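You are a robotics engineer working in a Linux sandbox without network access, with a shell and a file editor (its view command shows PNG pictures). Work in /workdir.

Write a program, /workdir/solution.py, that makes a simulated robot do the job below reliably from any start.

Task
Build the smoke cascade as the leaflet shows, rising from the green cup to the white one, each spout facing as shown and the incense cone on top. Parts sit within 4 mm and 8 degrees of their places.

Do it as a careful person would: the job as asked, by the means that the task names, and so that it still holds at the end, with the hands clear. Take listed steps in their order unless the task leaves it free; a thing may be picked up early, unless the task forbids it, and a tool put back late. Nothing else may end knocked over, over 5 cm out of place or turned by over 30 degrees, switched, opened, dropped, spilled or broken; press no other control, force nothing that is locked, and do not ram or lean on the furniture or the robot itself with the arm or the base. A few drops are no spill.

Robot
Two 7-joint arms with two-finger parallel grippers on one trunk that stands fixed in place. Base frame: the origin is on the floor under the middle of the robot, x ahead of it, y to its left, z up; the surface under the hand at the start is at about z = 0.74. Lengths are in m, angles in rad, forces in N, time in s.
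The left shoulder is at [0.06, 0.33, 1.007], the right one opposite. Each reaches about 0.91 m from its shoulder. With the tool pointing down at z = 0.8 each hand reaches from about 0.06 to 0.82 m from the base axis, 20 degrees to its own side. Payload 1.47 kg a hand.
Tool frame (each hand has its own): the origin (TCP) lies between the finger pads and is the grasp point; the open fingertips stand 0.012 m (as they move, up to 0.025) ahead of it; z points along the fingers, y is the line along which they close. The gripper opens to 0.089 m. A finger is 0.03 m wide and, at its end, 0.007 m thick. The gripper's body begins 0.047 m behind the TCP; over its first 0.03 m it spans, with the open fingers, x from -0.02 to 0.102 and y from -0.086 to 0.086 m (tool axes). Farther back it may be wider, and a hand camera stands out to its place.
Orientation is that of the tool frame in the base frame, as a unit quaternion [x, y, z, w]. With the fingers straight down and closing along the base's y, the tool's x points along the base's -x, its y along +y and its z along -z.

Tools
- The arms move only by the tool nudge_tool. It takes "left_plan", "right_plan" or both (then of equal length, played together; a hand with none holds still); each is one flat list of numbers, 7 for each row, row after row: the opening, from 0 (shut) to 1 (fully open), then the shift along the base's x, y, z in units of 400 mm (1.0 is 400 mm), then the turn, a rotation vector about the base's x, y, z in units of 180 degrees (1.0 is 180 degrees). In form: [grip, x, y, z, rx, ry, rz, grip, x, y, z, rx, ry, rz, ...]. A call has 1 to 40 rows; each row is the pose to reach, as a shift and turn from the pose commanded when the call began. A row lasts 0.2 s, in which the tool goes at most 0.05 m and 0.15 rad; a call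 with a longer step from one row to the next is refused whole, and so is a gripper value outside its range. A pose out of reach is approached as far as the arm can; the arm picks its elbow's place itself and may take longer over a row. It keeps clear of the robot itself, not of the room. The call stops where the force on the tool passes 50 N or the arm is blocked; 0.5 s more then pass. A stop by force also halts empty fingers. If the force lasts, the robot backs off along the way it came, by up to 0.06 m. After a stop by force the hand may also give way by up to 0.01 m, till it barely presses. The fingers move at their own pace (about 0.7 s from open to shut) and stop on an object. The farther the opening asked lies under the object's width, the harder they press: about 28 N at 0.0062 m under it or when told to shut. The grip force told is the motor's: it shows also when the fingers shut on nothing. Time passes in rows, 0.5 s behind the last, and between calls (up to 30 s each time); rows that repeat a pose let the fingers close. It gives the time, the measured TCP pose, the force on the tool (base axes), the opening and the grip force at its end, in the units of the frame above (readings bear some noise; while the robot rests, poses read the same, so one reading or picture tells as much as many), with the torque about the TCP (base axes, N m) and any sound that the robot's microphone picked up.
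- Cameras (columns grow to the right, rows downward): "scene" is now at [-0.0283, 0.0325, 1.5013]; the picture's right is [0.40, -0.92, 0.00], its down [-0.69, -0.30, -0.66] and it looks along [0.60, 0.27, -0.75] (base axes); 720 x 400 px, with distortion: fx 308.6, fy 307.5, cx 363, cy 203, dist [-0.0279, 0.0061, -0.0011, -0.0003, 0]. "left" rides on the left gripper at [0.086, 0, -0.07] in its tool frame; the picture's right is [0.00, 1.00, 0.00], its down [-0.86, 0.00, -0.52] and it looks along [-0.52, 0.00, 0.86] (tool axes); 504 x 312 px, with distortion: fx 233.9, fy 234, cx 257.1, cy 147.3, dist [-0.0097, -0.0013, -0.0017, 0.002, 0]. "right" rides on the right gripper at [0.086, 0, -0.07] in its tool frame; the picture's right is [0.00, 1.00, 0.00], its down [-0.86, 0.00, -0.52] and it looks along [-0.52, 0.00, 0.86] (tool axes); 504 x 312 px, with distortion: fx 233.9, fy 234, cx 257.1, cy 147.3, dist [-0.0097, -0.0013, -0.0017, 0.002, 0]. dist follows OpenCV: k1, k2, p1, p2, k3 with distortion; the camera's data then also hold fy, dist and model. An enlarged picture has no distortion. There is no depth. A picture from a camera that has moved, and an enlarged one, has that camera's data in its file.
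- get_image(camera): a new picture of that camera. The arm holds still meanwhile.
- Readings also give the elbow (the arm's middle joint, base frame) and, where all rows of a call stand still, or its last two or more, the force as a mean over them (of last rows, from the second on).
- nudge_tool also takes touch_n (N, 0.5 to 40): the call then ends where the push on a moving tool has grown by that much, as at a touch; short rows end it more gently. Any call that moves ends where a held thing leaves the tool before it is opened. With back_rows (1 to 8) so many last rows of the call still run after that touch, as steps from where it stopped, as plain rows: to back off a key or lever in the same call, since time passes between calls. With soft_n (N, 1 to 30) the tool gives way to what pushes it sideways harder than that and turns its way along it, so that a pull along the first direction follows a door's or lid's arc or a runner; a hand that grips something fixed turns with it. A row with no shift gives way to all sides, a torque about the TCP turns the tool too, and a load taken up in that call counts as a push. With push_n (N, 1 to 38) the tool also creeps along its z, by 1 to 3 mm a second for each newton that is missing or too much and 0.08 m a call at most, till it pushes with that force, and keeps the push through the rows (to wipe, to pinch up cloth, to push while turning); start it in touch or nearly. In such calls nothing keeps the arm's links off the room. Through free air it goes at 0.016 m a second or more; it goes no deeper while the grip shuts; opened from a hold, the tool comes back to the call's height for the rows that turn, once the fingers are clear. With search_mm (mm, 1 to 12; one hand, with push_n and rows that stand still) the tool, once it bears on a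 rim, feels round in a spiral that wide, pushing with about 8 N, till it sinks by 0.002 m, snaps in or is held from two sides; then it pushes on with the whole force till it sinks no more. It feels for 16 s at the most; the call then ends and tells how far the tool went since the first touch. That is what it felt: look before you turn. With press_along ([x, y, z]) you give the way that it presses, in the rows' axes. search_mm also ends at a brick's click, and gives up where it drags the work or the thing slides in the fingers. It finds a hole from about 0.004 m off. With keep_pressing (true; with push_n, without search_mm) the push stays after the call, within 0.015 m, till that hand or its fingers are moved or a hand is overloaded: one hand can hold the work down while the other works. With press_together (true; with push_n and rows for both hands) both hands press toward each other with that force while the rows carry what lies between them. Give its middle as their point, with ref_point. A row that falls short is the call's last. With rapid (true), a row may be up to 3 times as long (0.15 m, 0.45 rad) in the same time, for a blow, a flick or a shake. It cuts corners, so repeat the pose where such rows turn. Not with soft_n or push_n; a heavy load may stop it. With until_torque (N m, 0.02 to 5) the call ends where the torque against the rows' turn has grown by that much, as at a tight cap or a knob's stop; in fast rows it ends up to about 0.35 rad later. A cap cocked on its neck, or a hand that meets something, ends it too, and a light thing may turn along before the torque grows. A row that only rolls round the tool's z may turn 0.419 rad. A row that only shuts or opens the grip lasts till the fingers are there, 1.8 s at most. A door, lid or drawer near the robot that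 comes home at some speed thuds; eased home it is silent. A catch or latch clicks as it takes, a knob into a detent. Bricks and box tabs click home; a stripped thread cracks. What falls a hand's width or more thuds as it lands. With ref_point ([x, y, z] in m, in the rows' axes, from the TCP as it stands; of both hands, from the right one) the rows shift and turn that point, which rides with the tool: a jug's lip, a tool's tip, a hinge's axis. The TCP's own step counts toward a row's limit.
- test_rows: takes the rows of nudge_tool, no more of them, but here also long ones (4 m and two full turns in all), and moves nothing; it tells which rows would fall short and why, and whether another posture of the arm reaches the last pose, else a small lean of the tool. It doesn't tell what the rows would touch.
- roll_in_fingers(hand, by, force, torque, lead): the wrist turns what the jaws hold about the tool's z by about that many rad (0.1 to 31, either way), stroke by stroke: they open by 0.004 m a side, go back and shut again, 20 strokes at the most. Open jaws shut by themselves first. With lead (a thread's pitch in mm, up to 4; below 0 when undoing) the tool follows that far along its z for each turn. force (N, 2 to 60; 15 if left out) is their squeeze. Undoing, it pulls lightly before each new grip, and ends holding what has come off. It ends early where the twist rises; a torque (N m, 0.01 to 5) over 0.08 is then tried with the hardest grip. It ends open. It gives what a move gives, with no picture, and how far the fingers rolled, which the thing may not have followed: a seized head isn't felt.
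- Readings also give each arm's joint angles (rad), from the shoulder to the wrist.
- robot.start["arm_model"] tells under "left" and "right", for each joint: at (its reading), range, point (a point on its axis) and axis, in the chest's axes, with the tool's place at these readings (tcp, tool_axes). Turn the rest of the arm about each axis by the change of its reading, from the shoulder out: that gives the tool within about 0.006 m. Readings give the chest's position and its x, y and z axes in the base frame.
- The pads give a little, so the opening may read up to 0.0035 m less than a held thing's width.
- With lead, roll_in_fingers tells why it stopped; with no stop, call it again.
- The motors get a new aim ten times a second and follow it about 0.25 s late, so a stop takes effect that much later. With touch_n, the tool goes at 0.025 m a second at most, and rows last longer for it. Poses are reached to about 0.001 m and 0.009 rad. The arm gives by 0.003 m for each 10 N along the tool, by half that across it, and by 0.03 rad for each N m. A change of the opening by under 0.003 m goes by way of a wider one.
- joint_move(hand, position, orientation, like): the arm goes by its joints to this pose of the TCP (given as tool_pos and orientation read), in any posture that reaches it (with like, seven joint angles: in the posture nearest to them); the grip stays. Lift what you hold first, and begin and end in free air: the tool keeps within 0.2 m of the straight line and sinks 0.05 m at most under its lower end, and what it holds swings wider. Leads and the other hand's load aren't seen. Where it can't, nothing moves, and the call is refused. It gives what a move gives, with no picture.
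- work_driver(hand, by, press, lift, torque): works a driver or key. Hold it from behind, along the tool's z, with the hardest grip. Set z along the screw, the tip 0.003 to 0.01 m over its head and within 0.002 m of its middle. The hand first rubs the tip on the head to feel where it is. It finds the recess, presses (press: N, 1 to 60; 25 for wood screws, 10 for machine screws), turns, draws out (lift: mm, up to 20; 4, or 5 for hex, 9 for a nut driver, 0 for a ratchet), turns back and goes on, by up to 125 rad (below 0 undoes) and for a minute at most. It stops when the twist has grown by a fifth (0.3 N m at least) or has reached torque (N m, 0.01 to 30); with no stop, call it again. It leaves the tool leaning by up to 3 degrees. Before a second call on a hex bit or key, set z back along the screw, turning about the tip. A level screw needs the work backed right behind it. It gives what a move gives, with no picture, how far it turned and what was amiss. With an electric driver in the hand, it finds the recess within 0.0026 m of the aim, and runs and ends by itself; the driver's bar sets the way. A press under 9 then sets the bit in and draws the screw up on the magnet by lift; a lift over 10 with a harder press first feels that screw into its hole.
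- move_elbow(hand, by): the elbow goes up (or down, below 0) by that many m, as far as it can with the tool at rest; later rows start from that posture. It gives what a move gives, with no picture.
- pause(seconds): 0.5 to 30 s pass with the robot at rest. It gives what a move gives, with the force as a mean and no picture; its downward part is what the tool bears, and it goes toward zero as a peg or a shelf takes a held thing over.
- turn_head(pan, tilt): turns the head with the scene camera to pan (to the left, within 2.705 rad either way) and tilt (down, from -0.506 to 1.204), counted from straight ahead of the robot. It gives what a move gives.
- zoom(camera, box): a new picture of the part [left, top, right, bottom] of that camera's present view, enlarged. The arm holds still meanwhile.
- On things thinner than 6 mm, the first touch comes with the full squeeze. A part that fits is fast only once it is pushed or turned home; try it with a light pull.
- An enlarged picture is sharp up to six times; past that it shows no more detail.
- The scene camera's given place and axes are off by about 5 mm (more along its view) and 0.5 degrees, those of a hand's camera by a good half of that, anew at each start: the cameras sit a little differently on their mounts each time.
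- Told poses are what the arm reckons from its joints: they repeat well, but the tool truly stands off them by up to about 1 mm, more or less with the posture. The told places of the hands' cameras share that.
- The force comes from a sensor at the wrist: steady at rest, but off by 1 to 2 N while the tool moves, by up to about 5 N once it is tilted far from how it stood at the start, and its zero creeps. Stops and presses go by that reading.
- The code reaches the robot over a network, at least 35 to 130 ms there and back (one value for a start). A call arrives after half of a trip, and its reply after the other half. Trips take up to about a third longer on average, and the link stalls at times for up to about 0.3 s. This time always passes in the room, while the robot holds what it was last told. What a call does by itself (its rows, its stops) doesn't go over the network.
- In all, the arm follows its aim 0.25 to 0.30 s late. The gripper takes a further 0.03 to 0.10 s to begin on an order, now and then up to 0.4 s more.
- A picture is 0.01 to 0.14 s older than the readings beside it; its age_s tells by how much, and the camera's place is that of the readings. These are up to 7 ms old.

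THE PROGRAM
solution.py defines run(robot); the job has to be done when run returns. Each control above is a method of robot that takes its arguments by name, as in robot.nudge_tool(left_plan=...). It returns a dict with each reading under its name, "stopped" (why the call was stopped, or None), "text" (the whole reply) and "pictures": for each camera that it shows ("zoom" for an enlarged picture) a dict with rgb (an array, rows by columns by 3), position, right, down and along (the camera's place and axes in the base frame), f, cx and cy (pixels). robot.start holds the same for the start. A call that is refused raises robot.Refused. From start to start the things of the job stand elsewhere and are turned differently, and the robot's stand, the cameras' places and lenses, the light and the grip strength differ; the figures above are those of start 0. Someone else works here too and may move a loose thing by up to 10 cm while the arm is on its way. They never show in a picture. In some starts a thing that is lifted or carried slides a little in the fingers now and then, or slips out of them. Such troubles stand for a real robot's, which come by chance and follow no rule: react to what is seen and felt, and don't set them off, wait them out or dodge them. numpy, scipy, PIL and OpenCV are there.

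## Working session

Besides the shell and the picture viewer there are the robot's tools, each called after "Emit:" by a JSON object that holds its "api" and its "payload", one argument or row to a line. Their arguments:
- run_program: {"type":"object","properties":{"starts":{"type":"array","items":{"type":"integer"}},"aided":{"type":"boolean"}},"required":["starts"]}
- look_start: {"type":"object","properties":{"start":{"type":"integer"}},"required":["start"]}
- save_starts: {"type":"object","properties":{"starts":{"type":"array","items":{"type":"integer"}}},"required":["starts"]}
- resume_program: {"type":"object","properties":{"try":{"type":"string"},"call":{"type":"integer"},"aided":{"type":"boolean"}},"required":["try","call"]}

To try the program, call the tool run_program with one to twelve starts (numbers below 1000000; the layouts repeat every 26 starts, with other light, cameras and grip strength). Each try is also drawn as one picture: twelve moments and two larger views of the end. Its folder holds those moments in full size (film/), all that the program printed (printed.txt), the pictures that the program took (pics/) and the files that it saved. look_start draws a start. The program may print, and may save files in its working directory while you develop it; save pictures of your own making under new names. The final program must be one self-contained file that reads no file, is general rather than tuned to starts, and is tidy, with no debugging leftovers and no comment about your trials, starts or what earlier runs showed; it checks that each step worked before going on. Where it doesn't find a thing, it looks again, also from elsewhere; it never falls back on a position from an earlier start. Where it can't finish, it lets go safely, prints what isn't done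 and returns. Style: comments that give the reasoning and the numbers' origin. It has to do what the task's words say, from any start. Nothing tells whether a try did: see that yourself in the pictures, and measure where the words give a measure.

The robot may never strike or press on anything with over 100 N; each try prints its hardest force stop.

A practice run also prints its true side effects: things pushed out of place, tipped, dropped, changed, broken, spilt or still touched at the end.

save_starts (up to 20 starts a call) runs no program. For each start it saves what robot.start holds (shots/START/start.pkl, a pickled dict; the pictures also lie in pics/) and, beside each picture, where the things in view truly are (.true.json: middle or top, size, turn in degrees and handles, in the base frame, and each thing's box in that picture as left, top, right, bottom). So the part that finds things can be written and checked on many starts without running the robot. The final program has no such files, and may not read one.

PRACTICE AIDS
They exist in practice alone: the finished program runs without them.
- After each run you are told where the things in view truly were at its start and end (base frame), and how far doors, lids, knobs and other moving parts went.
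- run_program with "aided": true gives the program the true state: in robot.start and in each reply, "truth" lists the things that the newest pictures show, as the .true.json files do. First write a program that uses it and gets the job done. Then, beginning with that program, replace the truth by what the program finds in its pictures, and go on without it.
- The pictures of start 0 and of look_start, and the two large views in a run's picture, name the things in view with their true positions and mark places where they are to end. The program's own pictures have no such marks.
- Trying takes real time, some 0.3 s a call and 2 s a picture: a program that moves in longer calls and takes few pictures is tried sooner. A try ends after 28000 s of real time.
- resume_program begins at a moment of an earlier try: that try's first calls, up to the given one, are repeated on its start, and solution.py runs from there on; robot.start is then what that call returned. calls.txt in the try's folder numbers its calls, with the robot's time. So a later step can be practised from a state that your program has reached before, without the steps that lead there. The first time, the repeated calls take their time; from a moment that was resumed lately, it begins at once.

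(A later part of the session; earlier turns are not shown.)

```bash
cd /workdir/dev; cat src/d_arm.py; cat src/b_models.py
```

```text
# ---------------------------------------------------------------- the arms
# A cloud holds points on the things, with how far each may be off as a fourth column.

WIDEST = 0.0888     # the gripper's full opening, as it reads
PLAY = 0.0035       # each open finger's distance from a part: more than a close look is off by
SQUEEZE = 0.005     # asked under a part's width: about 20 N, since 0.0062 gives 28 N
DOWN = pose(turn=(0, np.pi, 0))     # fingers straight down, closing along y
# The hand camera in the tool frame, as the robot tells it.
MOUNT = pose((0.086, 0, -0.0703), (0, -31.13 * DEG, 0)) @ pose(turn=(0, 0, np.pi / 2))


class Trouble(Exception):
    """A step did not work; the message says what was seen or felt."""


def tool_at(point, yaw, tilt=0.0):
    """A tool pose with the fingers down. They point away from the camera's side by tilt,
    and at yaw 0 the camera rides on the robot's side."""
    return pose(point, (0, 0, yaw)) @ pose(turn=(0, -tilt, 0)) @ DOWN


def pinch(point, yaw, tilt, width, offset, depth):
    """Such a pose that has the point between the pads, offset from their middle and at depth
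    from the fingertips."""
    return tool_at(point, yaw, tilt) @ pose((offset, 0, depth - fingertip(width)))


def hull(narrow, wide):
    """Boxes in the tool frame (low and high corners; y for one side) that hold the gripper
    at all openings from narrow to wide. The sizes (mm) are from side views of it."""
    y0, y1, tip = narrow / 2 / MM, wide / 2 / MM, fingertip(narrow) / MM
    boxes = np.array([(-15.5, 15.5, y0, y1 + 7, tip - 40, tip),         # plate
                      (-8, 8, y0, y1 + 14, tip - 50, tip - 8),          # its backing
                      (-15, 15, y0, y1 + 20, -60, tip - 36),            # the linkage, in steps
                      (-15, 15, y0, y1 + 34, -80, tip - 46),
                      (-10, 10, y0, y1 + 53, -90, tip - 53),
                      (-25, 35, -55, 55, -100, -43),                    # body
                      (-42, 42, -55, 55, -250, -100),                   # body and wrist
                      (-60, -30, -20, 20, -122, -82),                   # plug
                      (70, 115, -16, 16, -102, -62),                    # camera
                      (35, 85, -6, 6, -130, -88)]) * MM                 # its strut
    return boxes[:, 0::2], boxes[:, 1::2]


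def lowest(T, boxes):
    """The height over the table of such boxes and their mirror images, at pose T."""
    middle, half = (boxes[1] + boxes[0]) / 2, (boxes[1] - boxes[0]) / 2
    lower_side = middle @ T[2, :3] - 2 * np.maximum(middle[:, 1] * T[2, 1], 0)
    return (lower_side - half @ np.abs(T[2, :3])).min() + T[2, 3] - TABLE


def gap(T, boxes, cloud):
    """Their least distance from a cloud, counted up to 0.03 m, and their height over the table."""
    middles, halves = (boxes[1] + boxes[0]) / 2, (boxes[1] - boxes[0]) / 2
    least, height = 0.03, lowest(T, boxes)
    near = cloud[cloud[:, 2] + cloud[:, 3] > TABLE + height - least]
    x, y, z = apply(inv(T), near[:, :3]).T
    for m, h in zip(middles, halves):
        across = np.maximum(abs(x - m[0]) - h[0], abs(abs(y) - m[1]) - h[1])
        least = np.min(np.maximum(across, abs(z - m[2]) - h[2]) - near[:, 3], initial=least)
    return least, height


def hand_gap(T, narrow, wide, cloud):
    """The same for the gripper. Past 35 degrees of tilt the wrist's joints come low too; they
    lie 0.19 to 0.32 m behind the TCP and stand out by 0.12 m, to a side that varies."""
    gaps = [gap(T, hull(narrow, wide), cloud)]
    if T[2, 2] > -np.cos(35 * DEG):
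        gaps.append(gap(T, np.array([[(-0.12, -0.12, -0.32)], [(0.12, 0.12, -0.19)]]), cloud))
    return np.min(gaps, 0)


def blocked(eye, point, cloud):
    """Whether a cloud comes within 4 mm of the line of sight, short of its last 10 mm."""
    way, to = unit(eye - point), cloud[:, :3] - point
    along = to @ way
    return bool(((along > 0.01) & ((to * to).sum(1) - along ** 2 < 0.004 ** 2)).any())


class Arm:
    def __init__(self, robot, side):
        self.robot, self.side, self.reply = robot, side, robot.start
        self.sign = 1 if side == "left" else -1
        self.shoulder = np.array([0.06, 0.33 * self.sign, 1.007])   # from the robot's description
        # It rests high and out to its side, clear of the other arm and of the head's view.
        self.rest = tool_at((0.26, 0.52 * self.sign, 1.09), 0.76 * self.sign + np.pi)
        self.mount = MOUNT          # the camera's true place on the tool, once measured
        self.offset = np.zeros(3)   # between the tool's place by the camera and by the readings
        self.aim = self.measured()  # the commanded pose, from which rows are counted
        self.opening = self.width()             # the commanded opening
        self.load, self.grip = None, None       # the held part and its pose in the tool frame
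        self.failed = []            # (pose, cost): it didn't get there, or had no view or hold

    # ------------------------------------------------------------ what it feels

    def reading(self, name):
        return self.reply[f"{self.side}_{name}"]

    def width(self):
        return self.reading("width")

    def force(self):
        return np.array(self.reading("wrist_force"))

    def squeezes(self):
        """Empty fingers get to the opening that was asked, and then the motor rests."""
        return self.reading("gripper_force") > 3 and self.width() > self.opening + 0.8 * MM

    def measured(self):
        return pose(self.reading("tool_pos") + self.offset,
                    Rotation.from_quat(self.reading("orientation")).as_rotvec())

    def held(self):
        """The pose of its load."""
        return self.aim @ self.grip

    # ------------------------------------------------------------ what it can do

    def posture(self, T):
        """The reach to spare at pose T, and the last joint's turn there (0 with the camera on
        the far side). From the arm's model: the wrist lies 0.247 m behind the TCP and 0.076 m
        off the tool's axis, and 0.2 to 0.649 m from the shoulder."""
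        z = T[:3, 2]
        span = T[:3, 3] - 0.247 * z - self.shoulder
        out = unit(span - (span @ z) * z)
        reach = norm(span - 0.076 * out)
        return min(0.649 - reach, reach - 0.2), np.arctan2(-out @ T[:3, 1], out @ T[:3, 0])

    def reaches(self, T, spare=0.01):
        """The last joint stops at 3.05 rad; the rest of that is for the elbow's own drift."""
        reach, roll = self.posture(T)
        return reach > spare and abs(roll) < 2.7

    def roll_to(self, T):
        return abs(self.posture(T)[1] - self.posture(self.aim)[1])

    def room(self, T, cloud):
        """The gap of the hand and its load to the things at pose T, and to the table."""
        gaps = [hand_gap(T, self.width(), self.width(), cloud)]
        if self.load:
            gaps.append(gap(T @ self.grip, (self.load.corners[:1], self.load.corners[-1:]), cloud))
        return np.min(gaps, 0)

    def failures_near(self, T):
        return sum(cost for F, cost in self.failed if (apart(T, F) < (0.06, 0.2)).all())

    def line(self, A, B, step=0.04, turn_step=0.13):
        """Poses on the straight way from A to B, turning the way round that the wrist can.
        The steps stay under a row's limits of 0.05 m and 0.15 rad."""
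        def angles(T):
            lean = swing(-UP, T[:3, 2])
            bearing = np.arctan2(*(T[:3, 3] - self.shoulder)[1::-1])
            roll = self.posture(T)[1]
            if abs(roll) > 2.7:     # near half a turn, only the joint's reading tells which way
                joint = -self.sign * self.reading("joint angles")[6]
                roll = joint + wrap(roll - joint)
            return lean, yaw_of(pose(turn=-lean) @ T @ DOWN), bearing - roll

        (lean0, yaw0, free0), (lean1, yaw1, free1) = angles(A), angles(B)
        turn = free1 - free0 + wrap(yaw1 - yaw0 - free1 + free0)
        way, tilt = B[:3, 3] - A[:3, 3], lean1 - lean0
        n = int(max(norm(way) / step, np.hypot(turn, norm(tilt)) / turn_step)) + 1
        return [pose(A[:3, 3] + way * t, lean0 + tilt * t) @ pose(turn=UP * (yaw0 + turn * t))
                @ DOWN for t in np.arange(1, n + 1) / n]

    # ------------------------------------------------------------ moving

    def nudge(self, poses, **options):
        """One call of nudge_tool, in its units of 0.4 m and half a turn."""
        grip = np.clip(self.opening / WIDEST, 0, 1)
        rows = [(grip, *(T - self.aim)[:3, 3] / 0.4, *turn_between(self.aim, T) / np.pi)
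                for T in poses]
        options[f"{self.side}_plan"] = np.ravel(rows).tolist()
        self.reply = self.robot.nudge_tool(**options)

    def move(self, T, step=0.04):
        """Straight to T through free air; the last row is repeated to let the arm settle. Poses
        are reached to 1 mm and 0.01 rad, so five times that means that something is amiss."""
        poses = self.line(self.aim, T, step) + [T]
        for piece in (poses[i:i + 40] for i in range(0, len(poses), 40)):
            self.nudge(piece)
            self.aim, why = piece[-1], self.reply["stopped"]
            if why or (apart(self.measured(), self.aim) > (5 * MM, 0.05)).any():
                self.reply = self.robot.pause(seconds=1)
                self.aim = self.measured()
                if self.load and not self.squeezes():
                    # The stop comes 0.5 s late, by when the hand has gone on by up to 0.1 m.
                    back = (poses[0] - self.aim)[:3, 3]
                    back = unit(back) * min(norm(back), 0.1)
                    self.load.last = self.load.middle(self.held()) + back
                    raise Trouble(f"the {self.load.name} has slipped out of the fingers")
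                self.failed.append((T, 10))
                raise Trouble(f"the {self.side} arm: {why or 'it fell short'}")
            if self.load:
                self.load.last = self.load.middle(self.held())

    def rise(self, by, step=0.04):
        self.move(shifted(self.aim, UP * by), step)

    def ready(self):
        """Goes by its joints to a pose high before the shoulder, with the upper arm straight
        up. On straight ways the elbow wanders, till the first joint may meet its stop."""
        self.reply = self.robot.joint_move(
            hand=self.side, position=[0.53, 0.33 * self.sign, 1.07], orientation=[1, 0, 0, 0],
            like=[0, 0, 0, 1.78, 0, 1.4, 0])
        self.aim = self.measured()

    def lower(self, depth, force):
        """Down by depth or until something pushes back by force; returns what is left of depth."""
        T = shifted(self.aim, -UP * depth)
        self.nudge(self.line(self.aim, T, 3 * MM), touch_n=force)
        left = self.measured()[2, 3] - T[2, 3]
        self.aim = shifted(T, UP * left) if self.reply["stopped"] else T
        return left

    def ease(self, height, zero):
        """Feels its way straight up or down to a height of the TCP, and returns how far it
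        stayed short. Aiming 2.5 mm ahead pushes with 4 to 5 N, and downward it goes on till that
        is resisted. The hand gives way to side forces (counted from zero) by 0.3 mm a newton,
        about as the arm itself does; where it sticks it rocks a little, as with a tight peg."""
        rocking = np.array([(0, 0, 0), (0, 0, 0), (1, 0, 0), (-1.5, 1, 0), (0.5, -2, 0)]) * 0.7 * MM
        way, ahead, stalls = np.sign(height - self.aim[2, 3]), 2.5 * MM, 0
        left = (height - self.measured()[2, 3]) * way
        while left > -ahead * (way < 0) and stalls < (len(rocking) if left > 1.5 * MM else 1):
            side = (self.force() - zero) * [1, 1, 0]
            T = shifted(self.aim, side * 0.3 * MM * (norm(side) > 0.4) + rocking[stalls])
            T[2, 3] = height + way * (ahead - left)
            self.move(T)
            before, left = left, (height - self.measured()[2, 3]) * way
            stalls = stalls + 1 if before - left < 0.6 * MM else 0
        return left

    def open_to(self, width):
        self.opening = min(width, WIDEST)
        self.nudge([self.aim] * 2)

    # ------------------------------------------------------------ its camera

    def look(self, points):
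        """A picture of these points. Its camera data are finer than the tool's readings, so
        the tool's pose is taken from them."""
        box = box_round(self.robot.start["pictures"][self.side], self.aim @ self.mount, points)
        picture = self.robot.zoom(camera=self.side, box=box)["pictures"]["zoom"]
        self.aim = camera_pose(picture) @ inv(MOUNT)
        self.offset = self.aim[:3, 3] - self.reading("tool_pos")
        view = View(picture, self.aim @ self.mount)
        view.hand = [(finger_mesh(self.width(), linkage=True), self.aim)]
        if self.load:
            view.hand.append((self.load.mesh, self.held()))
        return view

    def calibrate(self):
        """Measures how the camera sits on its mount, from the fingers at three openings. It is
        said to be off by about 3 mm and 0.3 degrees; the search goes four times as far."""
        shots, fingers = [], grid((-0.02, 0.02), (-0.05, 0.05), (-0.005, 0.026))
        for width in (0.014, 0.04, 0.066):
            self.open_to(width)
            view = self.look(apply(self.aim, fingers))
            view.T, view.eye = MOUNT, MOUNT[:3, 3]
            shots.append((view, finger_mesh(self.width()), ()))
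        T = best_of(shots, [np.eye(4)], grid(*[np.arange(-13, 14) * MM] * 3), MM)
        T = fit(shots, T, MOUNT, np.r_[[5 * MM] * 3, [0.3 * DEG] * 3], np.eye(4))
        good = np.mean([match(view, mesh, T)[0] for view, mesh, _ in shots]) > 0.35
        if good:
            self.mount = inv(T) @ MOUNT
        return good


# ---------------------------------------------------------------- the kit

TABLE = 0.74                    # the height of the work surface, from the robot's description

# All sizes of the kit are in mm, measured in enlarged pictures of it.
STEM_FOOT = 8.0                 # a stem's foot over the table, in the holder as in the basin
BASIN_FLOOR = 4.0
SOCKET_TOP = 28.0               # the mouths of the basin's sockets
CUP_DEPTH = 11.0                # how far a stem enters a cup's foot
CUP_RIM = 32.3
COLLAR_SEAT = 18.0              # where the collar's foot rests in the white cup
COLLAR_TOP = 27.3
POCKET_FLOOR = 21.3             # where the cone's foot rests in the collar
SLOTS = (-69, -23, 23, 69)      # the holes along the holder

# The leaflet's steps, lowest tier first: the stem and its length, its socket in the basin's frame,
# the cup and its radius, and the way its spout faces in that frame. Each of the upper three spouts
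# points at the cup below it.
Tier = collections.namedtuple("Tier", "stem length socket cup radius spout")
TIERS = (Tier("shortest", 50, (44, -18), "green", 29.0, -90 * DEG),
         Tier("short", 74, (0, -18), "yellow", 27.2, 0.0),
         Tier("long", 98, (0, 26), "blue", 25.4, -90 * DEG),
         Tier("longest", 122, (-44, 26), "white", 23.6, 0.0))


def basin_mesh():
    """A dish with four round sockets, each with a square hole that widens at its mouth."""
    dish = lathe([(0, 0), (80, 0), (84, 8), (87, 18.5), (86.4, 19.9), (85, 20.5), (83.6, 19.9),
                  (83, 18.5), (78, 8), (72, BASIN_FLOOR), (0, BASIN_FLOOR)], 48)
    sockets = [[circle(16, BASIN_FLOOR, 32, x, y), circle(14.15, SOCKET_TOP, 32, x, y),
                square(8, SOCKET_TOP, 32, x, y), square(6.2, SOCKET_TOP - 2, 32, x, y),
                square(6.2, STEM_FOOT, 32, x, y)] for x, y in (tier.socket for tier in TIERS)]
    return Mesh([dish] + sockets, sharp=40)


def holder_mesh():
    """A wooden block with the mouths of its four holes drawn on top."""
    mouths = [line for x in SLOTS for line in loop(oblong(8, 8, 24.01)[::2] + [x, 0, 0])]
    return Mesh([block(-95, 95, -25, 25, 0, 24)], mouths)


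def leaflet_mesh():
    """A 420 x 300 board that leans back by 30 degrees, with the frames of its pictures."""
    def on_board(y, up, out=0.0):
        return np.array([up * 0.5 - out * 0.866, y, up * 0.866 + out * 0.5 + 3])

    corners = (-210, 0), (-210, 300), (210, 300), (210, 0)
    board = capped([[on_board(y, up, out) for y, up in corners] for out in (-4, 0)])
    frames = [(on_board(-200, up, 0.1), on_board(200, up, 0.1)) for up in (95, 182.5, 271)]
    return Mesh([board], frames)


def stem_mesh(length):
    """A bar 12 mm square, with all edges bevelled by 1.2 mm."""
    rings = (oblong(4.8, 4.8, 0), oblong(6, 6, 1.2, 1.2),
             oblong(6, 6, length - 1.2, 1.2), oblong(4.8, 4.8, length))
    return Mesh([capped(rings)], loop(rings[1]) + loop(rings[2]))


def cup_mesh(R):
    """A scalloped bowl of radius R on a foot with a square hole; its spout points along x."""
    def gutter(x, half, low, high):
        side = [(half, low), (half, high), (half - 2.5, high), (half - 2.5, low + 1.9)]
        return [(x, y, z) for y, z in side] + [(x, -y, z) for y, z in side[::-1]]

    n = 48
    foot = [circle(0, CUP_DEPTH, n), square(6.2, CUP_DEPTH, n), square(6.2, 2, n),
            square(8, 0, n), circle(13.1, 0, n), circle(13.1, 12, n)]
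    # Radius, height and the share of the scallops' depth: up the outside and down the inside.
    wall = [(R - 3.5, 19.3, 0.4), (R - 0.3, 24, 0.83), (R, CUP_RIM - 1.1, 1),
            (R - 0.33, CUP_RIM - 0.33, 1), (R - 1.1, CUP_RIM, 1), (R - 1.9, CUP_RIM, 1),
            (R - 2.67, CUP_RIM - 0.33, 1), (R - 3, CUP_RIM - 1.1, 1), (R - 4, 25, 0.6),
            (R - 8, 20, 0), (0, 16, 0)]
    bowl = [circle(r, z, n, lobes=0.07 * share) for r, z, share in wall]
    spout = capped([gutter(R - 3, 6.5, 21.5, 31.35), gutter(R + 11, 5.05, 21.25, 25.2)])
    return Mesh([foot + bowl, spout])


def collar_mesh():
    """A waisted brass sleeve with the cone's pocket on top."""
    return Mesh([lathe([(0, 0), (11.2, 0), (11.2, 2.4), (9.85, 4.2), (9.85, 12.2), (12.05, 15.1),
                        (12.05, COLLAR_TOP), (9.4, COLLAR_TOP), (8.25, COLLAR_TOP - 1.3),
                        (8.25, POCKET_FLOOR), (2.95, POCKET_FLOOR), (2.95, 1)])], sharp=45)


def cone_mesh():
    return Mesh([lathe([(0, 0), (7.53, 0), (7.53, 17.2), (5.5, 27.5), (1.2, 36.6), (0, 36.6)])])


def fingertip(width):
    """How far ahead of the TCP the fingers end. They swing on links 55 mm long, which gives
    the 12 to 25 mm of the robot's description."""
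    return np.sqrt(0.055 ** 2 - (width / 2 - 0.009) ** 2) - 0.0305


def finger_mesh(width, linkage=False):
    """Both fingers in the tool frame, as the hand's camera shows them: the pad, its plate, the
    bar that backs it and, where it only matters what they hide, a block for the linkage."""
    def plate(half, z0, z1, y0, y1, corner):
        x, z, _ = oblong(half, (z1 - z0) / 2, 0, corner, 5).T
        return capped([np.stack([x, np.full(len(x), y), (z0 + z1) / 2 - z], 1) for y in (y0, y1)])

    face, tip = width / 2 / MM, fingertip(width) / MM
    finger = [plate(15.3, tip - 38, tip - 1, face + 0.08, face + 2, 5),
              plate(15.35, tip - 40, tip, face + 2, face + 6.9, 3.5),
              plate(7.4, tip - 50, tip - 8.2, face + 6.9, face + 13.8, 5.5)]
    if linkage:
        finger.append(block(-15, 15, face + 3, face + 45, -80, tip - 34))
    return Mesh(finger + [np.array(stack) * [-1, -1, 1] for stack in finger])
```

```bash
cd /workdir/dev; cat src/e_bench.py
```

```text
# ---------------------------------------------------------------- the things
# Choices are weighed by costs, whose unit is the harm of tilting the tool by 10 degrees.

class Thing:
    """period is the turn after which it looks the same (0 if it is round); step (mm) and turns
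    are the spacing and the number of yaws of the search for it; for tint see Bench.coloured()."""

    def __init__(self, name, mesh, period, step, turns, tint, spacing=2.5 * MM):
        self.name, self.mesh, self.period, self.tint = name, mesh, period, np.array(tint)
        self.step, self.yaws = step * MM, np.arange(turns) * period / turns
        self.skin = mesh.cloud(spacing)
        self.corners = grid(*zip(mesh.V.min(0), mesh.V.max(0)))
        self.radius = norm(self.corners - self.corners.mean(0)).max()
        self.height = mesh.V[:, 2].max()
        self.pose = None            # None while it is not known, or in a hand
        self.last = None            # where its middle was last known to be
        self.doubt = 0.0            # how far off the pose may be
        self.on = None              # the thing that carries it

    def is_rough(self):
        """Whether it still needs a close look, after which the doubt is 0.5 to 3 mm."""
        return self.doubt > 5 * MM

    def middle(self, T=None):
        return apply(self.pose if T is None else T, UP * self.height / 2)

    def top(self, T=None):
        """The top of its axis while it stands, else its middle."""
        T = self.pose if T is None else T
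        return apply(T, UP * self.height) if T[2, 2] > 0.9 else self.middle(T)

    def bottom(self, T):
        return apply(T, self.mesh.V)[:, 2].min()

    def distance(self, point):
        return norm(apply(self.pose, self.skin) - point).min()

    def laid(self, T, level=TABLE):
        """T raised or lowered so that the thing touches that level."""
        return shifted(T, UP * (level - self.bottom(T)))

    def base(self):
        """The thing on the table that carries this one, else itself."""
        return self.on.base() if self.on else self

    def spins(self):
        """The turns about its own axis that make no difference."""
        return [upright(0, 0, 0, a) for a in np.arange(0, 6.28, self.period or np.pi / 8)]


class Part(Thing):
    """A thing that is to be fitted. The three methods that describe it take mm and degrees."""

    def __init__(self, *args):
        super().__init__(*args)
        self.is_stem = self.period == np.pi / 2
        self.origin = None          # where it last stood before it was taken up

    def fits(self, support, seat, entry):
        """It belongs at pose seat in the support's frame, which it enters by entry."""
        self.support, self.seat, self.entry = support, seat, entry * MM

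    def held_at(self, width, yaws, heights, offsets):
        """The holds to choose from, as (cost, tool pose in the part's frame), best first.
        Its axis, at one of the heights, meets the pads 5 mm from the fingertips and one of the
        offsets from their middle. The tool tilts about the closing line only, since the pads
        would turn the part at any other tilt."""
        self.width, self.holds = width * MM, []
        tilts = 0, 8, -8, 16, -16, 24, -24, 33, -33
        for yaw, z, offset, tilt in itertools.product(yaws, heights, offsets, tilts):
            T = pinch(UP * z * MM, yaw * DEG, tilt * DEG, self.width, offset * MM, 5 * MM)
            self.holds.append((abs(tilt) / 10 + abs(offset) / 8 + heights.index(z), T))
        self.holds.sort(key=first)

    def when_fallen(self, bands, rights):
        """A fallen part is taken by one of the bands (from, to, along its axis). Let go at
        a lean of up to rights, about half its tipping angle, it ends on its foot."""
        self.bands, self.rights = np.array(bands) * MM, rights

    def goal(self):
        T = self.support.pose @ self.seat
        return upright(*T[:3, 3], yaw_of(T))

    def at_goal(self):
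        """With a quarter of the 4 mm and 8 degrees that the task allows to spare."""
        off = inv(self.goal()) @ self.pose
        turn = abs(wrap(yaw_of(off), self.period)) if self.period else 0
        return (norm(self.middle() - self.middle(self.goal())) < 3 * MM
                and max(turn, lean_of(off)) < 6 * DEG)

    def seats_near(self, point, reach):
        """Where a part that was lost there may have dropped straight in."""
        return [T for T in (self.goal(), self.origin)
                if T is not None and norm((self.middle(T) - point)[:2]) < reach]

    def end_for_end(self, T):
        return T @ pose(UP * self.height, (np.pi, 0, 0))

    def lies(self):
        """Ways to lie on the table with the middle over the origin. From one to the next its
        ends move by two steps of the search."""
        angle = min(0.5, 4 * self.step / max(self.height, self.width))
        for lean in np.arange(0, 91 if self.is_stem else 181, 30) * DEG:
            turns = int(2 * np.pi * np.sin(lean) / angle) + 1
            for yaw in self.yaws if turns == 1 else np.arange(turns) * 2 * np.pi / turns:
                T = upright(0, 0, 0, yaw) @ pose(turn=(0, -lean, 0))
                yield self.laid(shifted(T, -self.middle(T)))

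    def turns(self):
        """Ways to take the part as it is and put it down elsewhere, turned about the level
        closing line, as (cost, its pose, hold, width, its pose after the turn)."""
        if stands(self.pose):
            for (cost, hold), spin in itertools.product(self.holds, self.spins()):
                yield cost, self.pose @ spin, hold, self.width, self.pose @ spin
        # The closing line is square to its axis, which leaves a choice where that is steep.
        steep = abs(self.pose[2, 2]) > np.cos(20 * DEG)
        axis, choices = self.pose[:, 0 if steep else 2], (4 if self.is_stem else 16) if steep else 2
        yaws = np.arctan2(axis[1], axis[0]) + np.arange(choices) * 2 * np.pi / choices
        starts = [self.pose, self.end_for_end(self.pose)] if self.is_stem else [self.pose]
        for start, yaw, band in itertools.product(starts, yaws, self.bands):
            yield from self.turns_by(start, yaw, *band)

    def turns_by(self, start, yaw, low, high):
        """Those of turns() that take it by one band from one side. The tool tilts by up to 48
        degrees at either end, so one turn stands up a part that lies. One that is upside down is
        first laid on its side, and one that can't be reached for a turn is only moved."""
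        ahead, aside = upright(0, 0, 0, yaw)[:3, :2].T
        own = np.insert(apply(start, self.skin), 3, 0, 1)
        centre = apply(start, UP * (low + high) / 2)
        across = (own[(self.skin[:, 2] > low) & (self.skin[:, 2] < high), :3] - centre) @ aside
        centre, width = centre + aside * (across.max() + across.min()) / 2, np.ptp(across)
        slant, boxes = np.arctan2(start[:3, 2] @ ahead, start[2, 2]), hull(width, width + 2 * PLAY)
        # The leans that it may be left at, and the places on the pads, each with its cost.
        leans = {(abs(lean) / 4, lean) for lean in self.rights * np.linspace(-1, 1, 5)}
        if lean_of(self.pose) > 105 * DEG:
            leans |= {(20 + abs(lean) / 10, lean) for lean in (-100, -85, 85, 100)}
        pads = sorted((abs(offset) / 6 + (12 - depth) / 4, offset * MM, depth * MM)
                      for offset in (0, 6, -6, 10, -10, 12.5, -12.5) for depth in (12, 7, 4))
        for tilt, (cost, lean) in itertools.product(np.arange(-48, 49, 6) * DEG,
                                                    leans | {(45, slant / DEG)}):
            last_tilt = tilt + wrap(slant - lean * DEG)
            if abs(last_tilt) > 48.5 * DEG:
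                continue
            cost += (tilt ** 2 + last_tilt ** 2) * 2 - 100 * (centre[2] - TABLE)
            for pad_cost, offset, depth in pads:
                T = pinch(centre, yaw, tilt, width, offset, depth)
                if lowest(T, boxes) > MM:
                    hold = inv(start) @ T
                    end = self.laid(tool_at((0, 0, 0), 0, last_tilt) @ inv(hold))
                    # Only the pads' own give may be taken up by the rest of the part.
                    if lowest(end @ hold, boxes) > MM and gap(T, boxes, own)[0] > -1.2 * MM:
                        yield cost + pad_cost, start, hold, width, end
                        break


def kit():
    """The basin, then the parts in the leaflet's order. The smaller a thing's details, the finer
    the step of the search for it. The tints are read from pictures of the kit."""
    basin = Thing("basin", basin_mesh(), 2 * np.pi, 6, 24, (-1.1, 0.04, -0.05))
    glazes = {"green": (-0.57, -0.27, -0.31), "yellow": (-0.4, 0.19, -0.63),
              "blue": (-0.83, -0.24, 0.32), "white": (-0.2, 0.03, -0.07)}
    parts, offsets = [], (0, 5, -5, 8, -8)      # off their middle, the pads clear a neighbour
    for name, length, (x, y), glaze, radius, spout in TIERS:
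        stem = Part(f"{name} stem", stem_mesh(length), np.pi / 2, 3, 4, (-1.1, 0.3, -0.25))
        stem.fits(basin, upright(x * MM, y * MM, STEM_FOOT * MM), SOCKET_TOP - STEM_FOOT)
        # Held at its top, it has the fingers above the cup of the tier below.
        stem.held_at(12, [0], (length - 10, length - 6), offsets)
        stem.when_fallen([(length - 18, length - 2), (length / 2 - 8, length / 2 + 8)], 0)
        cup = Part(f"{glaze} cup", cup_mesh(radius), 2 * np.pi, 3.5, 8, glazes[glaze])
        cup.fits(stem, upright(0, 0, (length - CUP_DEPTH) * MM, spout), CUP_DEPTH)
        # The pads lie on the flats between two scallops, as far from the spout as can be.
        cup.held_at(1.9 * radius, (22.5, -22.5, 157.5, 202.5), (24,), (0,))
        cup.when_fallen([(21, 32), (0, 10)], 16)
        parts += [stem, cup]
    # These two are held with the fingertips a few mm above the rim of what they enter.
    collar = Part("collar", collar_mesh(), 0, 2.5, 1, (-0.57, 0.2, -0.7))
    collar.fits(parts[-1], pose((0, 0, COLLAR_SEAT * MM)), CUP_RIM - COLLAR_SEAT)
    collar.held_at(24, [0], (24, 26), offsets)
    collar.when_fallen([(15, 27), (0, 8)], 16)
    cone = Part("incense cone", cone_mesh(), 0, 2.5, 1, (-1.0, 0.45, -0.42))
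    cone.fits(collar, pose((0, 0, POCKET_FLOOR * MM)), COLLAR_TOP - POCKET_FLOOR)
    cone.held_at(15, [0], (14.5, 16.5), offsets)
    cone.when_fallen([(4, 17), (14, 24), (16, 26)], 12)
    return [basin, *parts, collar, cone]


# ---------------------------------------------------------------- where they are

# A thing's own edges, some of them faint, give a match of 0.5 to 0.9, and stray ones about 0.2.
GOOD = 0.4          # enough for a thing that is put together with others, or only to be looked at
SURE = 0.56         # for a loose one, whose shadow has half of its outline too
ROUGH = 0.02        # the doubt after a search: twice what the scene camera is off by at 1 m

# The leaflet stands at the back of the table. In its frame: the corners of the table's top, with
# 0.07 m to spare since it may stand anywhere along there, and points on the wall behind.
TABLE_TOP = (-0.45, -0.54), (0.2, 0.54)
WALL = grid([0.21], np.arange(-0.9, 0.9, 0.025), np.arange(0, 0.5, 0.025))


class Bench:
    """What stands where, and how that is read from pictures."""

    def __init__(self):
        self.basin, *self.parts = kit()
        self.stems, self.cups = self.parts[0:-2:2], self.parts[1:-2:2]
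        self.holder = Thing("stem holder", holder_mesh(), np.pi, 6, 45, (-0.5, 0.2, -0.3))
        self.leaflet = Thing("leaflet", leaflet_mesh(), 2 * np.pi, 10, 120, (-0.1, 0.02, -0.02),
                             spacing=6 * MM)
        self.things = [self.basin, self.leaflet, self.holder, *self.parts]

    def known(self, but=()):
        return [thing for thing in self.things if thing.pose is not None and thing not in but]

    def fitted(self):
        return [part for part in self.parts if part.on is part.support]

    def family(self, thing):
        """The thing and all that it carries."""
        return sum((self.family(other) for other in self.things if other.on is thing), [thing])

    def set(self, thing, T, doubt):
        """A new pose for a thing; all that is put together with it goes along."""
        for other in self.family(thing.base()):
            if other is not thing:
                other.pose, other.doubt = T @ inv(thing.pose) @ other.pose, doubt
        thing.pose, thing.doubt, thing.last = T, doubt, thing.middle(T)

    def cloud(self, but=()):
        """Points on all known things and on the wall, each with its doubt."""
        skins = [(apply(thing.pose, thing.skin), thing.doubt) for thing in self.known(but)]
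        if self.leaflet.pose is not None:
            skins.append((apply(self.leaflet.pose, WALL), 0.01))
        return np.vstack([np.zeros((0, 4))] + [np.insert(skin, 3, off, 1) for skin, off in skins])

    def clearance(self, points, but):
        """How far each of the points is from the known things, as seen from above."""
        return cKDTree(self.cloud(but)[:, :2]).query(points[:, :2])[0]

    def on_table(self, points):
        if self.leaflet.pose is None:
            return np.ones(len(points), bool)
        own = apply(inv(self.leaflet.pose), points)[:, :2]
        return ((own > TABLE_TOP[0]) & (own < TABLE_TOP[1])).all(1)

    def blockers(self, view, thing, T):
        """The bodies that may hide some of a thing at pose T."""
        ray, bodies, family = thing.middle(T) - view.eye, list(view.hand), self.family(thing.base())
        for other in self.known([thing]):
            place = T @ inv(thing.pose) @ other.pose if other in family else other.pose
            to = other.middle(place) - view.eye
            if norm(to - ray * np.clip(to @ ray / (ray @ ray), 0, 1)) < thing.radius + other.radius:
                bodies.append((other.mesh, place))
        return bodies

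    def shot(self, view, thing, T):
        return view, thing.mesh, self.blockers(view, thing, T)

    def match(self, view, thing, T):
        return match(view, thing.mesh, T, self.blockers(view, thing, T))

    def coloured(self, view, thing, T, fallen):
        """Whether the picture has the thing's tint at pose T; the cups differ in little else.
        A tint is brightness, redness and blueness against the table round the thing, which takes
        out the light and the camera's cast. The leeway is about half the step from one glaze to
        the next, but wide for brightness, and wider for a fallen part, which shows other faces."""
        bodies = self.blockers(view, thing, T)
        skin = apply(T, thing.skin[::len(thing.skin) // 80 + 1])
        skin = skin[in_sight(view.eye, skin, [(thing.mesh, T), *bodies])]
        table = np.vstack([circle(thing.radius + out, TABLE, 32, *thing.middle(T)[:2])
                           for out in (0.02, 0.05, 0.09, 0.13)])
        table = table[in_sight(view.eye, table, bodies) & view.shows(table)][:32]
        r, g, b = view.colour(skin) - view.colour(table)
        leeway = np.array([0.7, 0.17, 0.25]) * (1.4 if fallen else 1)
        return (abs([g, r - g, b - g] - thing.tint) < leeway).all()

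    # ------------------------------------------------------------ things that stand

    def shots(self, view, thing, T):
        """For a thing at pose T. All that is put together with it counts as one body, so that
        a dark stem's end is placed by the whole basin."""
        shots = [self.shot(view, thing, T)]
        for other in self.family(thing.base()):
            if other is not thing:
                own = inv(thing.pose) @ other.pose
                if view.shows(apply(T @ own, other.skin[::10])).any():
                    shots.append((view, other.mesh.moved(own), self.blockers(view, other, T @ own)))
        return shots

    def settle(self, view, thing, T, reach, turn):
        """The best pose on the same level within reach and turn of T, its match, and the share
        of it that shows. The grid narrows, round by round, to what the picture resolves."""
        base = thing.base()
        if not base.period and abs(T[2, 2]) > 0.9:
            turn = 0
        finest = max(0.8 * MM, 1 / view.scale(thing.middle(T)))
        expected, slack = T, np.array([reach, reach, 0, 0, 0, turn / 4])
        while True:
            step = max(reach / 9, finest)
            n = int(np.ceil(turn * base.radius / step / 2))
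            poses = [turned(T, UP * turn * k / max(n, 1), thing.top(T)) for k in range(-n, n + 1)]
            T = best_of(self.shots(view, thing, T), poses, level_grid(reach, step), step)
            if step == finest:
                break
            reach, turn = 1.5 * step, min(turn, 3 * step / base.radius)
        fits = []       # a neighbouring edge can win on the grid, so the expected pose is tried too
        for start in (T, expected) if apart(T, expected)[0] < 5 * MM else (T,):
            shots = self.shots(view, thing, start)
            T = fit(shots, start, pose(thing.top(start)), slack, expected)
            matches = np.array([match(view, mesh, T, bodies) for _, mesh, bodies in shots])
            fits.append((matches.prod(1).sum(), T, *matches[0]))
        return max(fits, key=first)[1:]

    def faced(self, view, thing, T, otherwise=None):
        """T, or the look-alike of it that the picture favours; otherwise if it can't tell.
        The basin's sockets stand the same after half a turn and 8 mm, but for their colours;
        a cup is the same after an eighth of a turn, but for its spout."""
        bodies = self.blockers(view, thing, T)
        if thing is self.basin:
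            rims = [apply(T, circle(11.5, SOCKET_TOP, 16, *t.socket) * MM) for t in TIERS[1:3]]
            yellow, blue = (view.colour(rim[in_sight(view.eye, rim, bodies)]) for rim in rims)
            warmer = (yellow - blue) @ [1, 0, -1]       # about 1.4, by the glazes' tints
            if warmer < -0.3:
                return self.settle(view, thing, T @ upright(0, 8 * MM, 0, np.pi), 3 * MM, DEG)[0]
            return T if warmer > 0.3 or self.fitted() else otherwise
        if thing in self.cups:
            poses = [T @ upright(0, 0, 0, k * np.pi / 4) for k in range(8)]
            scores, blur = [], 0.4 * MM * view.scale(T[:3, 3])
            for P in poses:
                points, normals = outline(view, thing.mesh, P, bodies, 800)
                spout = apply(inv(P), points)[:, 0] > thing.corners[:, 1].max() + MM
                spout &= view.shows(points)
                points, normals = points[spout], normals[spout]
                scores.append(agreement(view, points, normals, blur)[0] if len(points) > 8 else 0)
            next_best, best = np.argsort(scores)[-2:]
            return poses[best] if scores[best] > max(scores[next_best] + 0.15, 0.3) else otherwise
        return T

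    def track(self, view, thing, need=GOOD):
        """Brings a standing thing's pose up to date from a hand's picture; False if it isn't
        seen there. The last pose holds to 4 mm, or as far as its doubt says."""
        if not stands(thing.pose):
            return False
        rough, reach = thing.is_rough(), max(1.5 * thing.doubt, 4 * MM)
        turn = min(0.6, max(3 * thing.doubt, 4 * MM) / thing.base().radius)
        T, score, share = self.settle(view, thing, thing.pose, reach, turn)
        if score < SURE and not rough:      # it may have been nudged
            wider = self.settle(view, thing, thing.pose, 0.025, 3 * turn)
            if wider[1] > max(score + 0.15, SURE) and wider[2] > 0.8 * share:
                T, score, share = wider
        if score < need or share < (0.25 if rough and thing is not self.leaflet else 0.1):
            return False
        if thing.on is self.holder:         # had the holder been moved, the next stem could pass
            score, share = self.match(view, self.holder, T @ inv(thing.pose) @ self.holder.pose)
            if score < 0.3 and share > 0.1:
                return False
        if rough:
            T = self.faced(view, thing, T)
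        if T is not None:                   # it now holds to a pixel and a half
            self.set(thing, T, max(0.5 * MM, 1.5 / view.scale(thing.middle(T))))
        return T is not None

    def in_place(self, views, part):
        """False if these pictures should show a part where it is thought to be, but don't."""
        scores, shares = np.array([self.match(view, part, part.pose) for view in views]).T
        return shares.sum() < 0.4 or scores @ shares > GOOD * shares.sum()

    def sort_stems(self, view):
        """Tells by their upper ends which stem stands in which of the holder's holes; False if
        the picture leaves that in doubt."""
        holes = [self.holder.pose @ pose((x * MM, 0, STEM_FOOT * MM)) for x in SLOTS]
        scores = np.zeros((4, 4))
        for (i, stem), (j, hole) in itertools.product(enumerate(self.stems), enumerate(holes)):
            points, normals = outline(view, stem.mesh, hole)
            end, blur = points[:, 2] > stem.top(hole)[2] - 6 * MM, view.scale(hole[:3, 3]) * MM / 2
            scores[i, j] = agreement(view, points[end], normals[end], blur,
                                     level_grid(3 * MM, MM)).max()
        order = max(itertools.permutations(range(4)), key=lambda js: scores[range(4), js].sum())
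        for stem, j in zip(self.stems, order):
            stem.pose, stem.doubt, stem.on = holes[j], self.holder.doubt, self.holder
        return scores[range(4), order].min() > 0.3

    # ------------------------------------------------------------ parts that may lie any way

    def unexplained(self, view, part):
        """A view without the edges of the other things, which a hand's camera puts right to
        2 mm and the head's to 10 mm. The holder's sides, and its grain, look much like a stem."""
        others = [t for t in self.known([part]) if view.shows(apply(t.pose, t.skin)).any()]
        view = view.without([outline(view, t.mesh, t.pose, count=800)[0] for t in others],
                            2 * MM if view.hand else 10 * MM)
        view.grain = 2.5 if part.is_stem else 1
        return view

    def alone(self, part, T):
        """Whether a part at pose T touches nothing but the table or the basin's floor."""
        others = self.cloud([part])[:, :3]
        others = cKDTree(others[others[:, 2] > TABLE + (BASIN_FLOOR + 3) * MM])
        return others.query(apply(T, part.skin))[0].min() > 5 * MM

    def tumble(self, views, part, T):
        """The best pose near T, found in ever finer steps, and its match. One picture doesn't
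        tell the part's height, so then it is kept on its level."""
        level, single = part.bottom(T), len(views) == 1

        def shots(T):
            return [self.shot(view, part, T) for view in views]

        def better(T, turns, step):
            poses = [turned(T, T[:3, :3] @ turn, part.middle(T)) for turn in turns]
            steps = np.arange(-2, 3) * step
            if single:
                poses = [part.laid(P, level) for P in poses]
            return best_of(shots(T), poses, grid(steps, steps, [0] if single else steps), step)

        for step, turn in ((2.5 * MM, 0.2), (1.8 * MM, 0.12), (1.2 * MM, 0.06), (0.8 * MM, 0.03)):
            T = better(T, grid((-turn, 0, turn), (-turn, 0, turn), [0]), step)
            if part.period and step > MM:
                T = better(T, grid([0], [0], np.arange(0, part.period, np.pi / 16)), step)
        slack = np.r_[3 * MM, 3 * MM, 3 * MM * (not single), [3 * DEG] * 3]
        T = fit(shots(T), T, pose(part.middle(T)), slack)
        scores, shares = np.array([self.match(view, part, T) for view in views]).T
        # A scrap of an outline matches too easily, and nothing floats or leans on air.
        propped = part.bottom(T) > TABLE + 0.015 or (part.is_stem and 0.2 < abs(T[2, 2]) < 0.98)
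        belief = 0.7 if propped and self.alone(part, T) else 1
        return T, belief * scores @ shares / max(shares.sum(), 0.6 if single else 0.9)

    def pin_down(self, views, part):
        """Places a part from two close pictures, within ROUGH of where it is thought to be and up
        to 35 mm over the table, which takes in the holder's top and the basin's sockets."""
        views, step = [self.unexplained(view, part) for view in views], 3.5 * MM
        poses = [shifted(T, part.middle() * [1, 1, 0]) for T in part.lies()]
        across = np.arange(-6, 7) * step
        shifts = grid(across, across, np.arange(11) * step)
        scores = sum(search(view, part.mesh, poses, shifts, step,
                            self.blockers(view, part, part.pose), 100) for view in views)
        starts = [shifted(poses[k], shifts[scores[k].argmax()]) for k in np.argsort(-scores.max(1))]
        T, score = max((self.tumble(views, part, T) for T in [part.pose] + starts[:8]), key=second)
        if score < SURE or not any(self.coloured(view, part, T, fallen=True) for view in views):
            return False
        for view in views:
            T = self.faced(view, part, T, otherwise=T)
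        self.set(part, self.at_rest(part, T), MM)
        return True

    def at_rest(self, part, T):
        """Two pictures give a height to about 5 mm and a lean to about 5 degrees. What the part
        must be resting on tells them better."""
        middle = part.middle(T)
        if part.is_stem and T[2, 2] < 0:    # its ends are alike
            T = part.end_for_end(T)
        if lean_of(T) < max(5 * DEG, 6 * MM / part.height):
            T = upright(*(middle - UP * part.height / 2), yaw_of(T))
            for seat in part.seats_near(middle, 5 * MM):
                if abs(T[2, 3] - seat[2, 3]) < 5 * MM:
                    return part.laid(T, seat[2, 3])
        alone = self.alone(part, T)
        if alone and part.is_stem and lean_of(T) > 70 * DEG:    # then it lies flat on one side
            T = turned(T, swing(T[:3, 2], T[:3, 2] * [1, 1, 0]), middle)
            side = max([*T[:3, :2].T, *-T[:3, :2].T], key=lambda normal: normal[2])
            T = turned(T, swing(side, UP), middle)
        in_basin = norm((middle - self.basin.middle())[:2]) < 0.08
        floor = TABLE + BASIN_FLOOR * MM * in_basin
        rests = -6 * MM < part.bottom(T) - floor < (8 if alone else 3) * MM
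        return part.laid(T, floor) if rests else T

    # ------------------------------------------------------------ searching the table

    def candidates(self, view, thing, poses, cells):
        """Those poses, shifted by one of cells, where the picture's edges suit the thing,
        best first."""
        cells = cells[view.shows(cells + UP * (TABLE + 0.015))]
        # Within a tile the thing is seen from nearly the same side, so one outline will do.
        tiles = np.round(cells[:, :2] / (0.4 * (view.eye[2] - TABLE))) @ [1, 1000]
        best, which = np.zeros(len(cells)), np.zeros(len(cells), int)
        for tile in (tiles == k for k in np.unique(tiles)):
            middle = cells[tile].mean(0)
            scores = search(view, thing.mesh, [shifted(T, middle) for T in poses],
                            cells[tile] - middle, thing.step, count=100)
            best[tile], which[tile] = scores.max(0), scores.argmax(0)
        same = min(0.5 * thing.radius, ROUGH if thing in self.parts else np.inf)
        while len(best) and best.max() > 0.25:
            k = best.argmax()
            yield shifted(poses[which[k]], cells[k])
            best[norm(cells - cells[k]) < same] = 0

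    def find(self, views, thing, centre, reach, fallen=False):
        """Searches the table in these pictures for a thing, by its edges and its colour."""
        cells = level_grid(reach, thing.step) + [*centre[:2], 0]
        cells = cells[(norm((cells - centre)[:, :2]) < reach) & self.on_table(cells)]
        poses = [upright(0, 0, TABLE, yaw) for yaw in thing.yaws]
        if thing in self.parts and not fallen:      # it stands free, unlike its likeness in print
            cells = cells[self.clearance(cells, [thing]) > thing.width / 2]
        if fallen:                      # it may also lie on the holder or across the basin
            views, poses = [self.unexplained(view, thing) for view in views], list(thing.lies())
            raised = cells[self.clearance(cells, [self.leaflet, *self.parts]) < 0.01]
            cells = np.vstack([cells, raised + UP * self.holder.height])
        elif thing is self.leaflet:     # it faces the robot
            poses = [T for T in poses if T[:2, 0] @ unit(centre[:2]) > 0.6]
        elif thing.pose is not None:    # pushed aside, it isn't turned half round
            poses = [T @ spin for T in poses for spin in thing.spins()]
            poses = [T for T in poses if T[:, 0] @ thing.pose[:, 0] > 0.2]
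        # With all the ways to lie there are more likely places, and stray edges match better.
        tries, beyond_doubt = (40, 0.72) if fallen else (15, 0.6)
        found = [(0, None, None)]
        for view in views:
            for T in itertools.islice(self.candidates(view, thing, poses, cells), tries):
                bodies = self.blockers(view, thing, T)
                if not (self.coloured(view, thing, T, fallen)
                        and in_sight(view.eye, thing.top(T)[None], bodies)[0]):
                    continue
                if fallen:
                    T, score = self.tumble([view], thing, T)
                else:
                    turn = thing.period / len(thing.yaws)
                    T, score, share = self.settle(view, thing, T, 0.015, turn)
                    score *= min(share / 0.7, 1)
                found.append((score, T, view))
                if score > beyond_doubt:
                    break
        score, T, view = max(found, key=first)
        if score > GOOD:
            self.set(thing, self.faced(view, thing, T, otherwise=T), ROUGH)
        return score > GOOD
```

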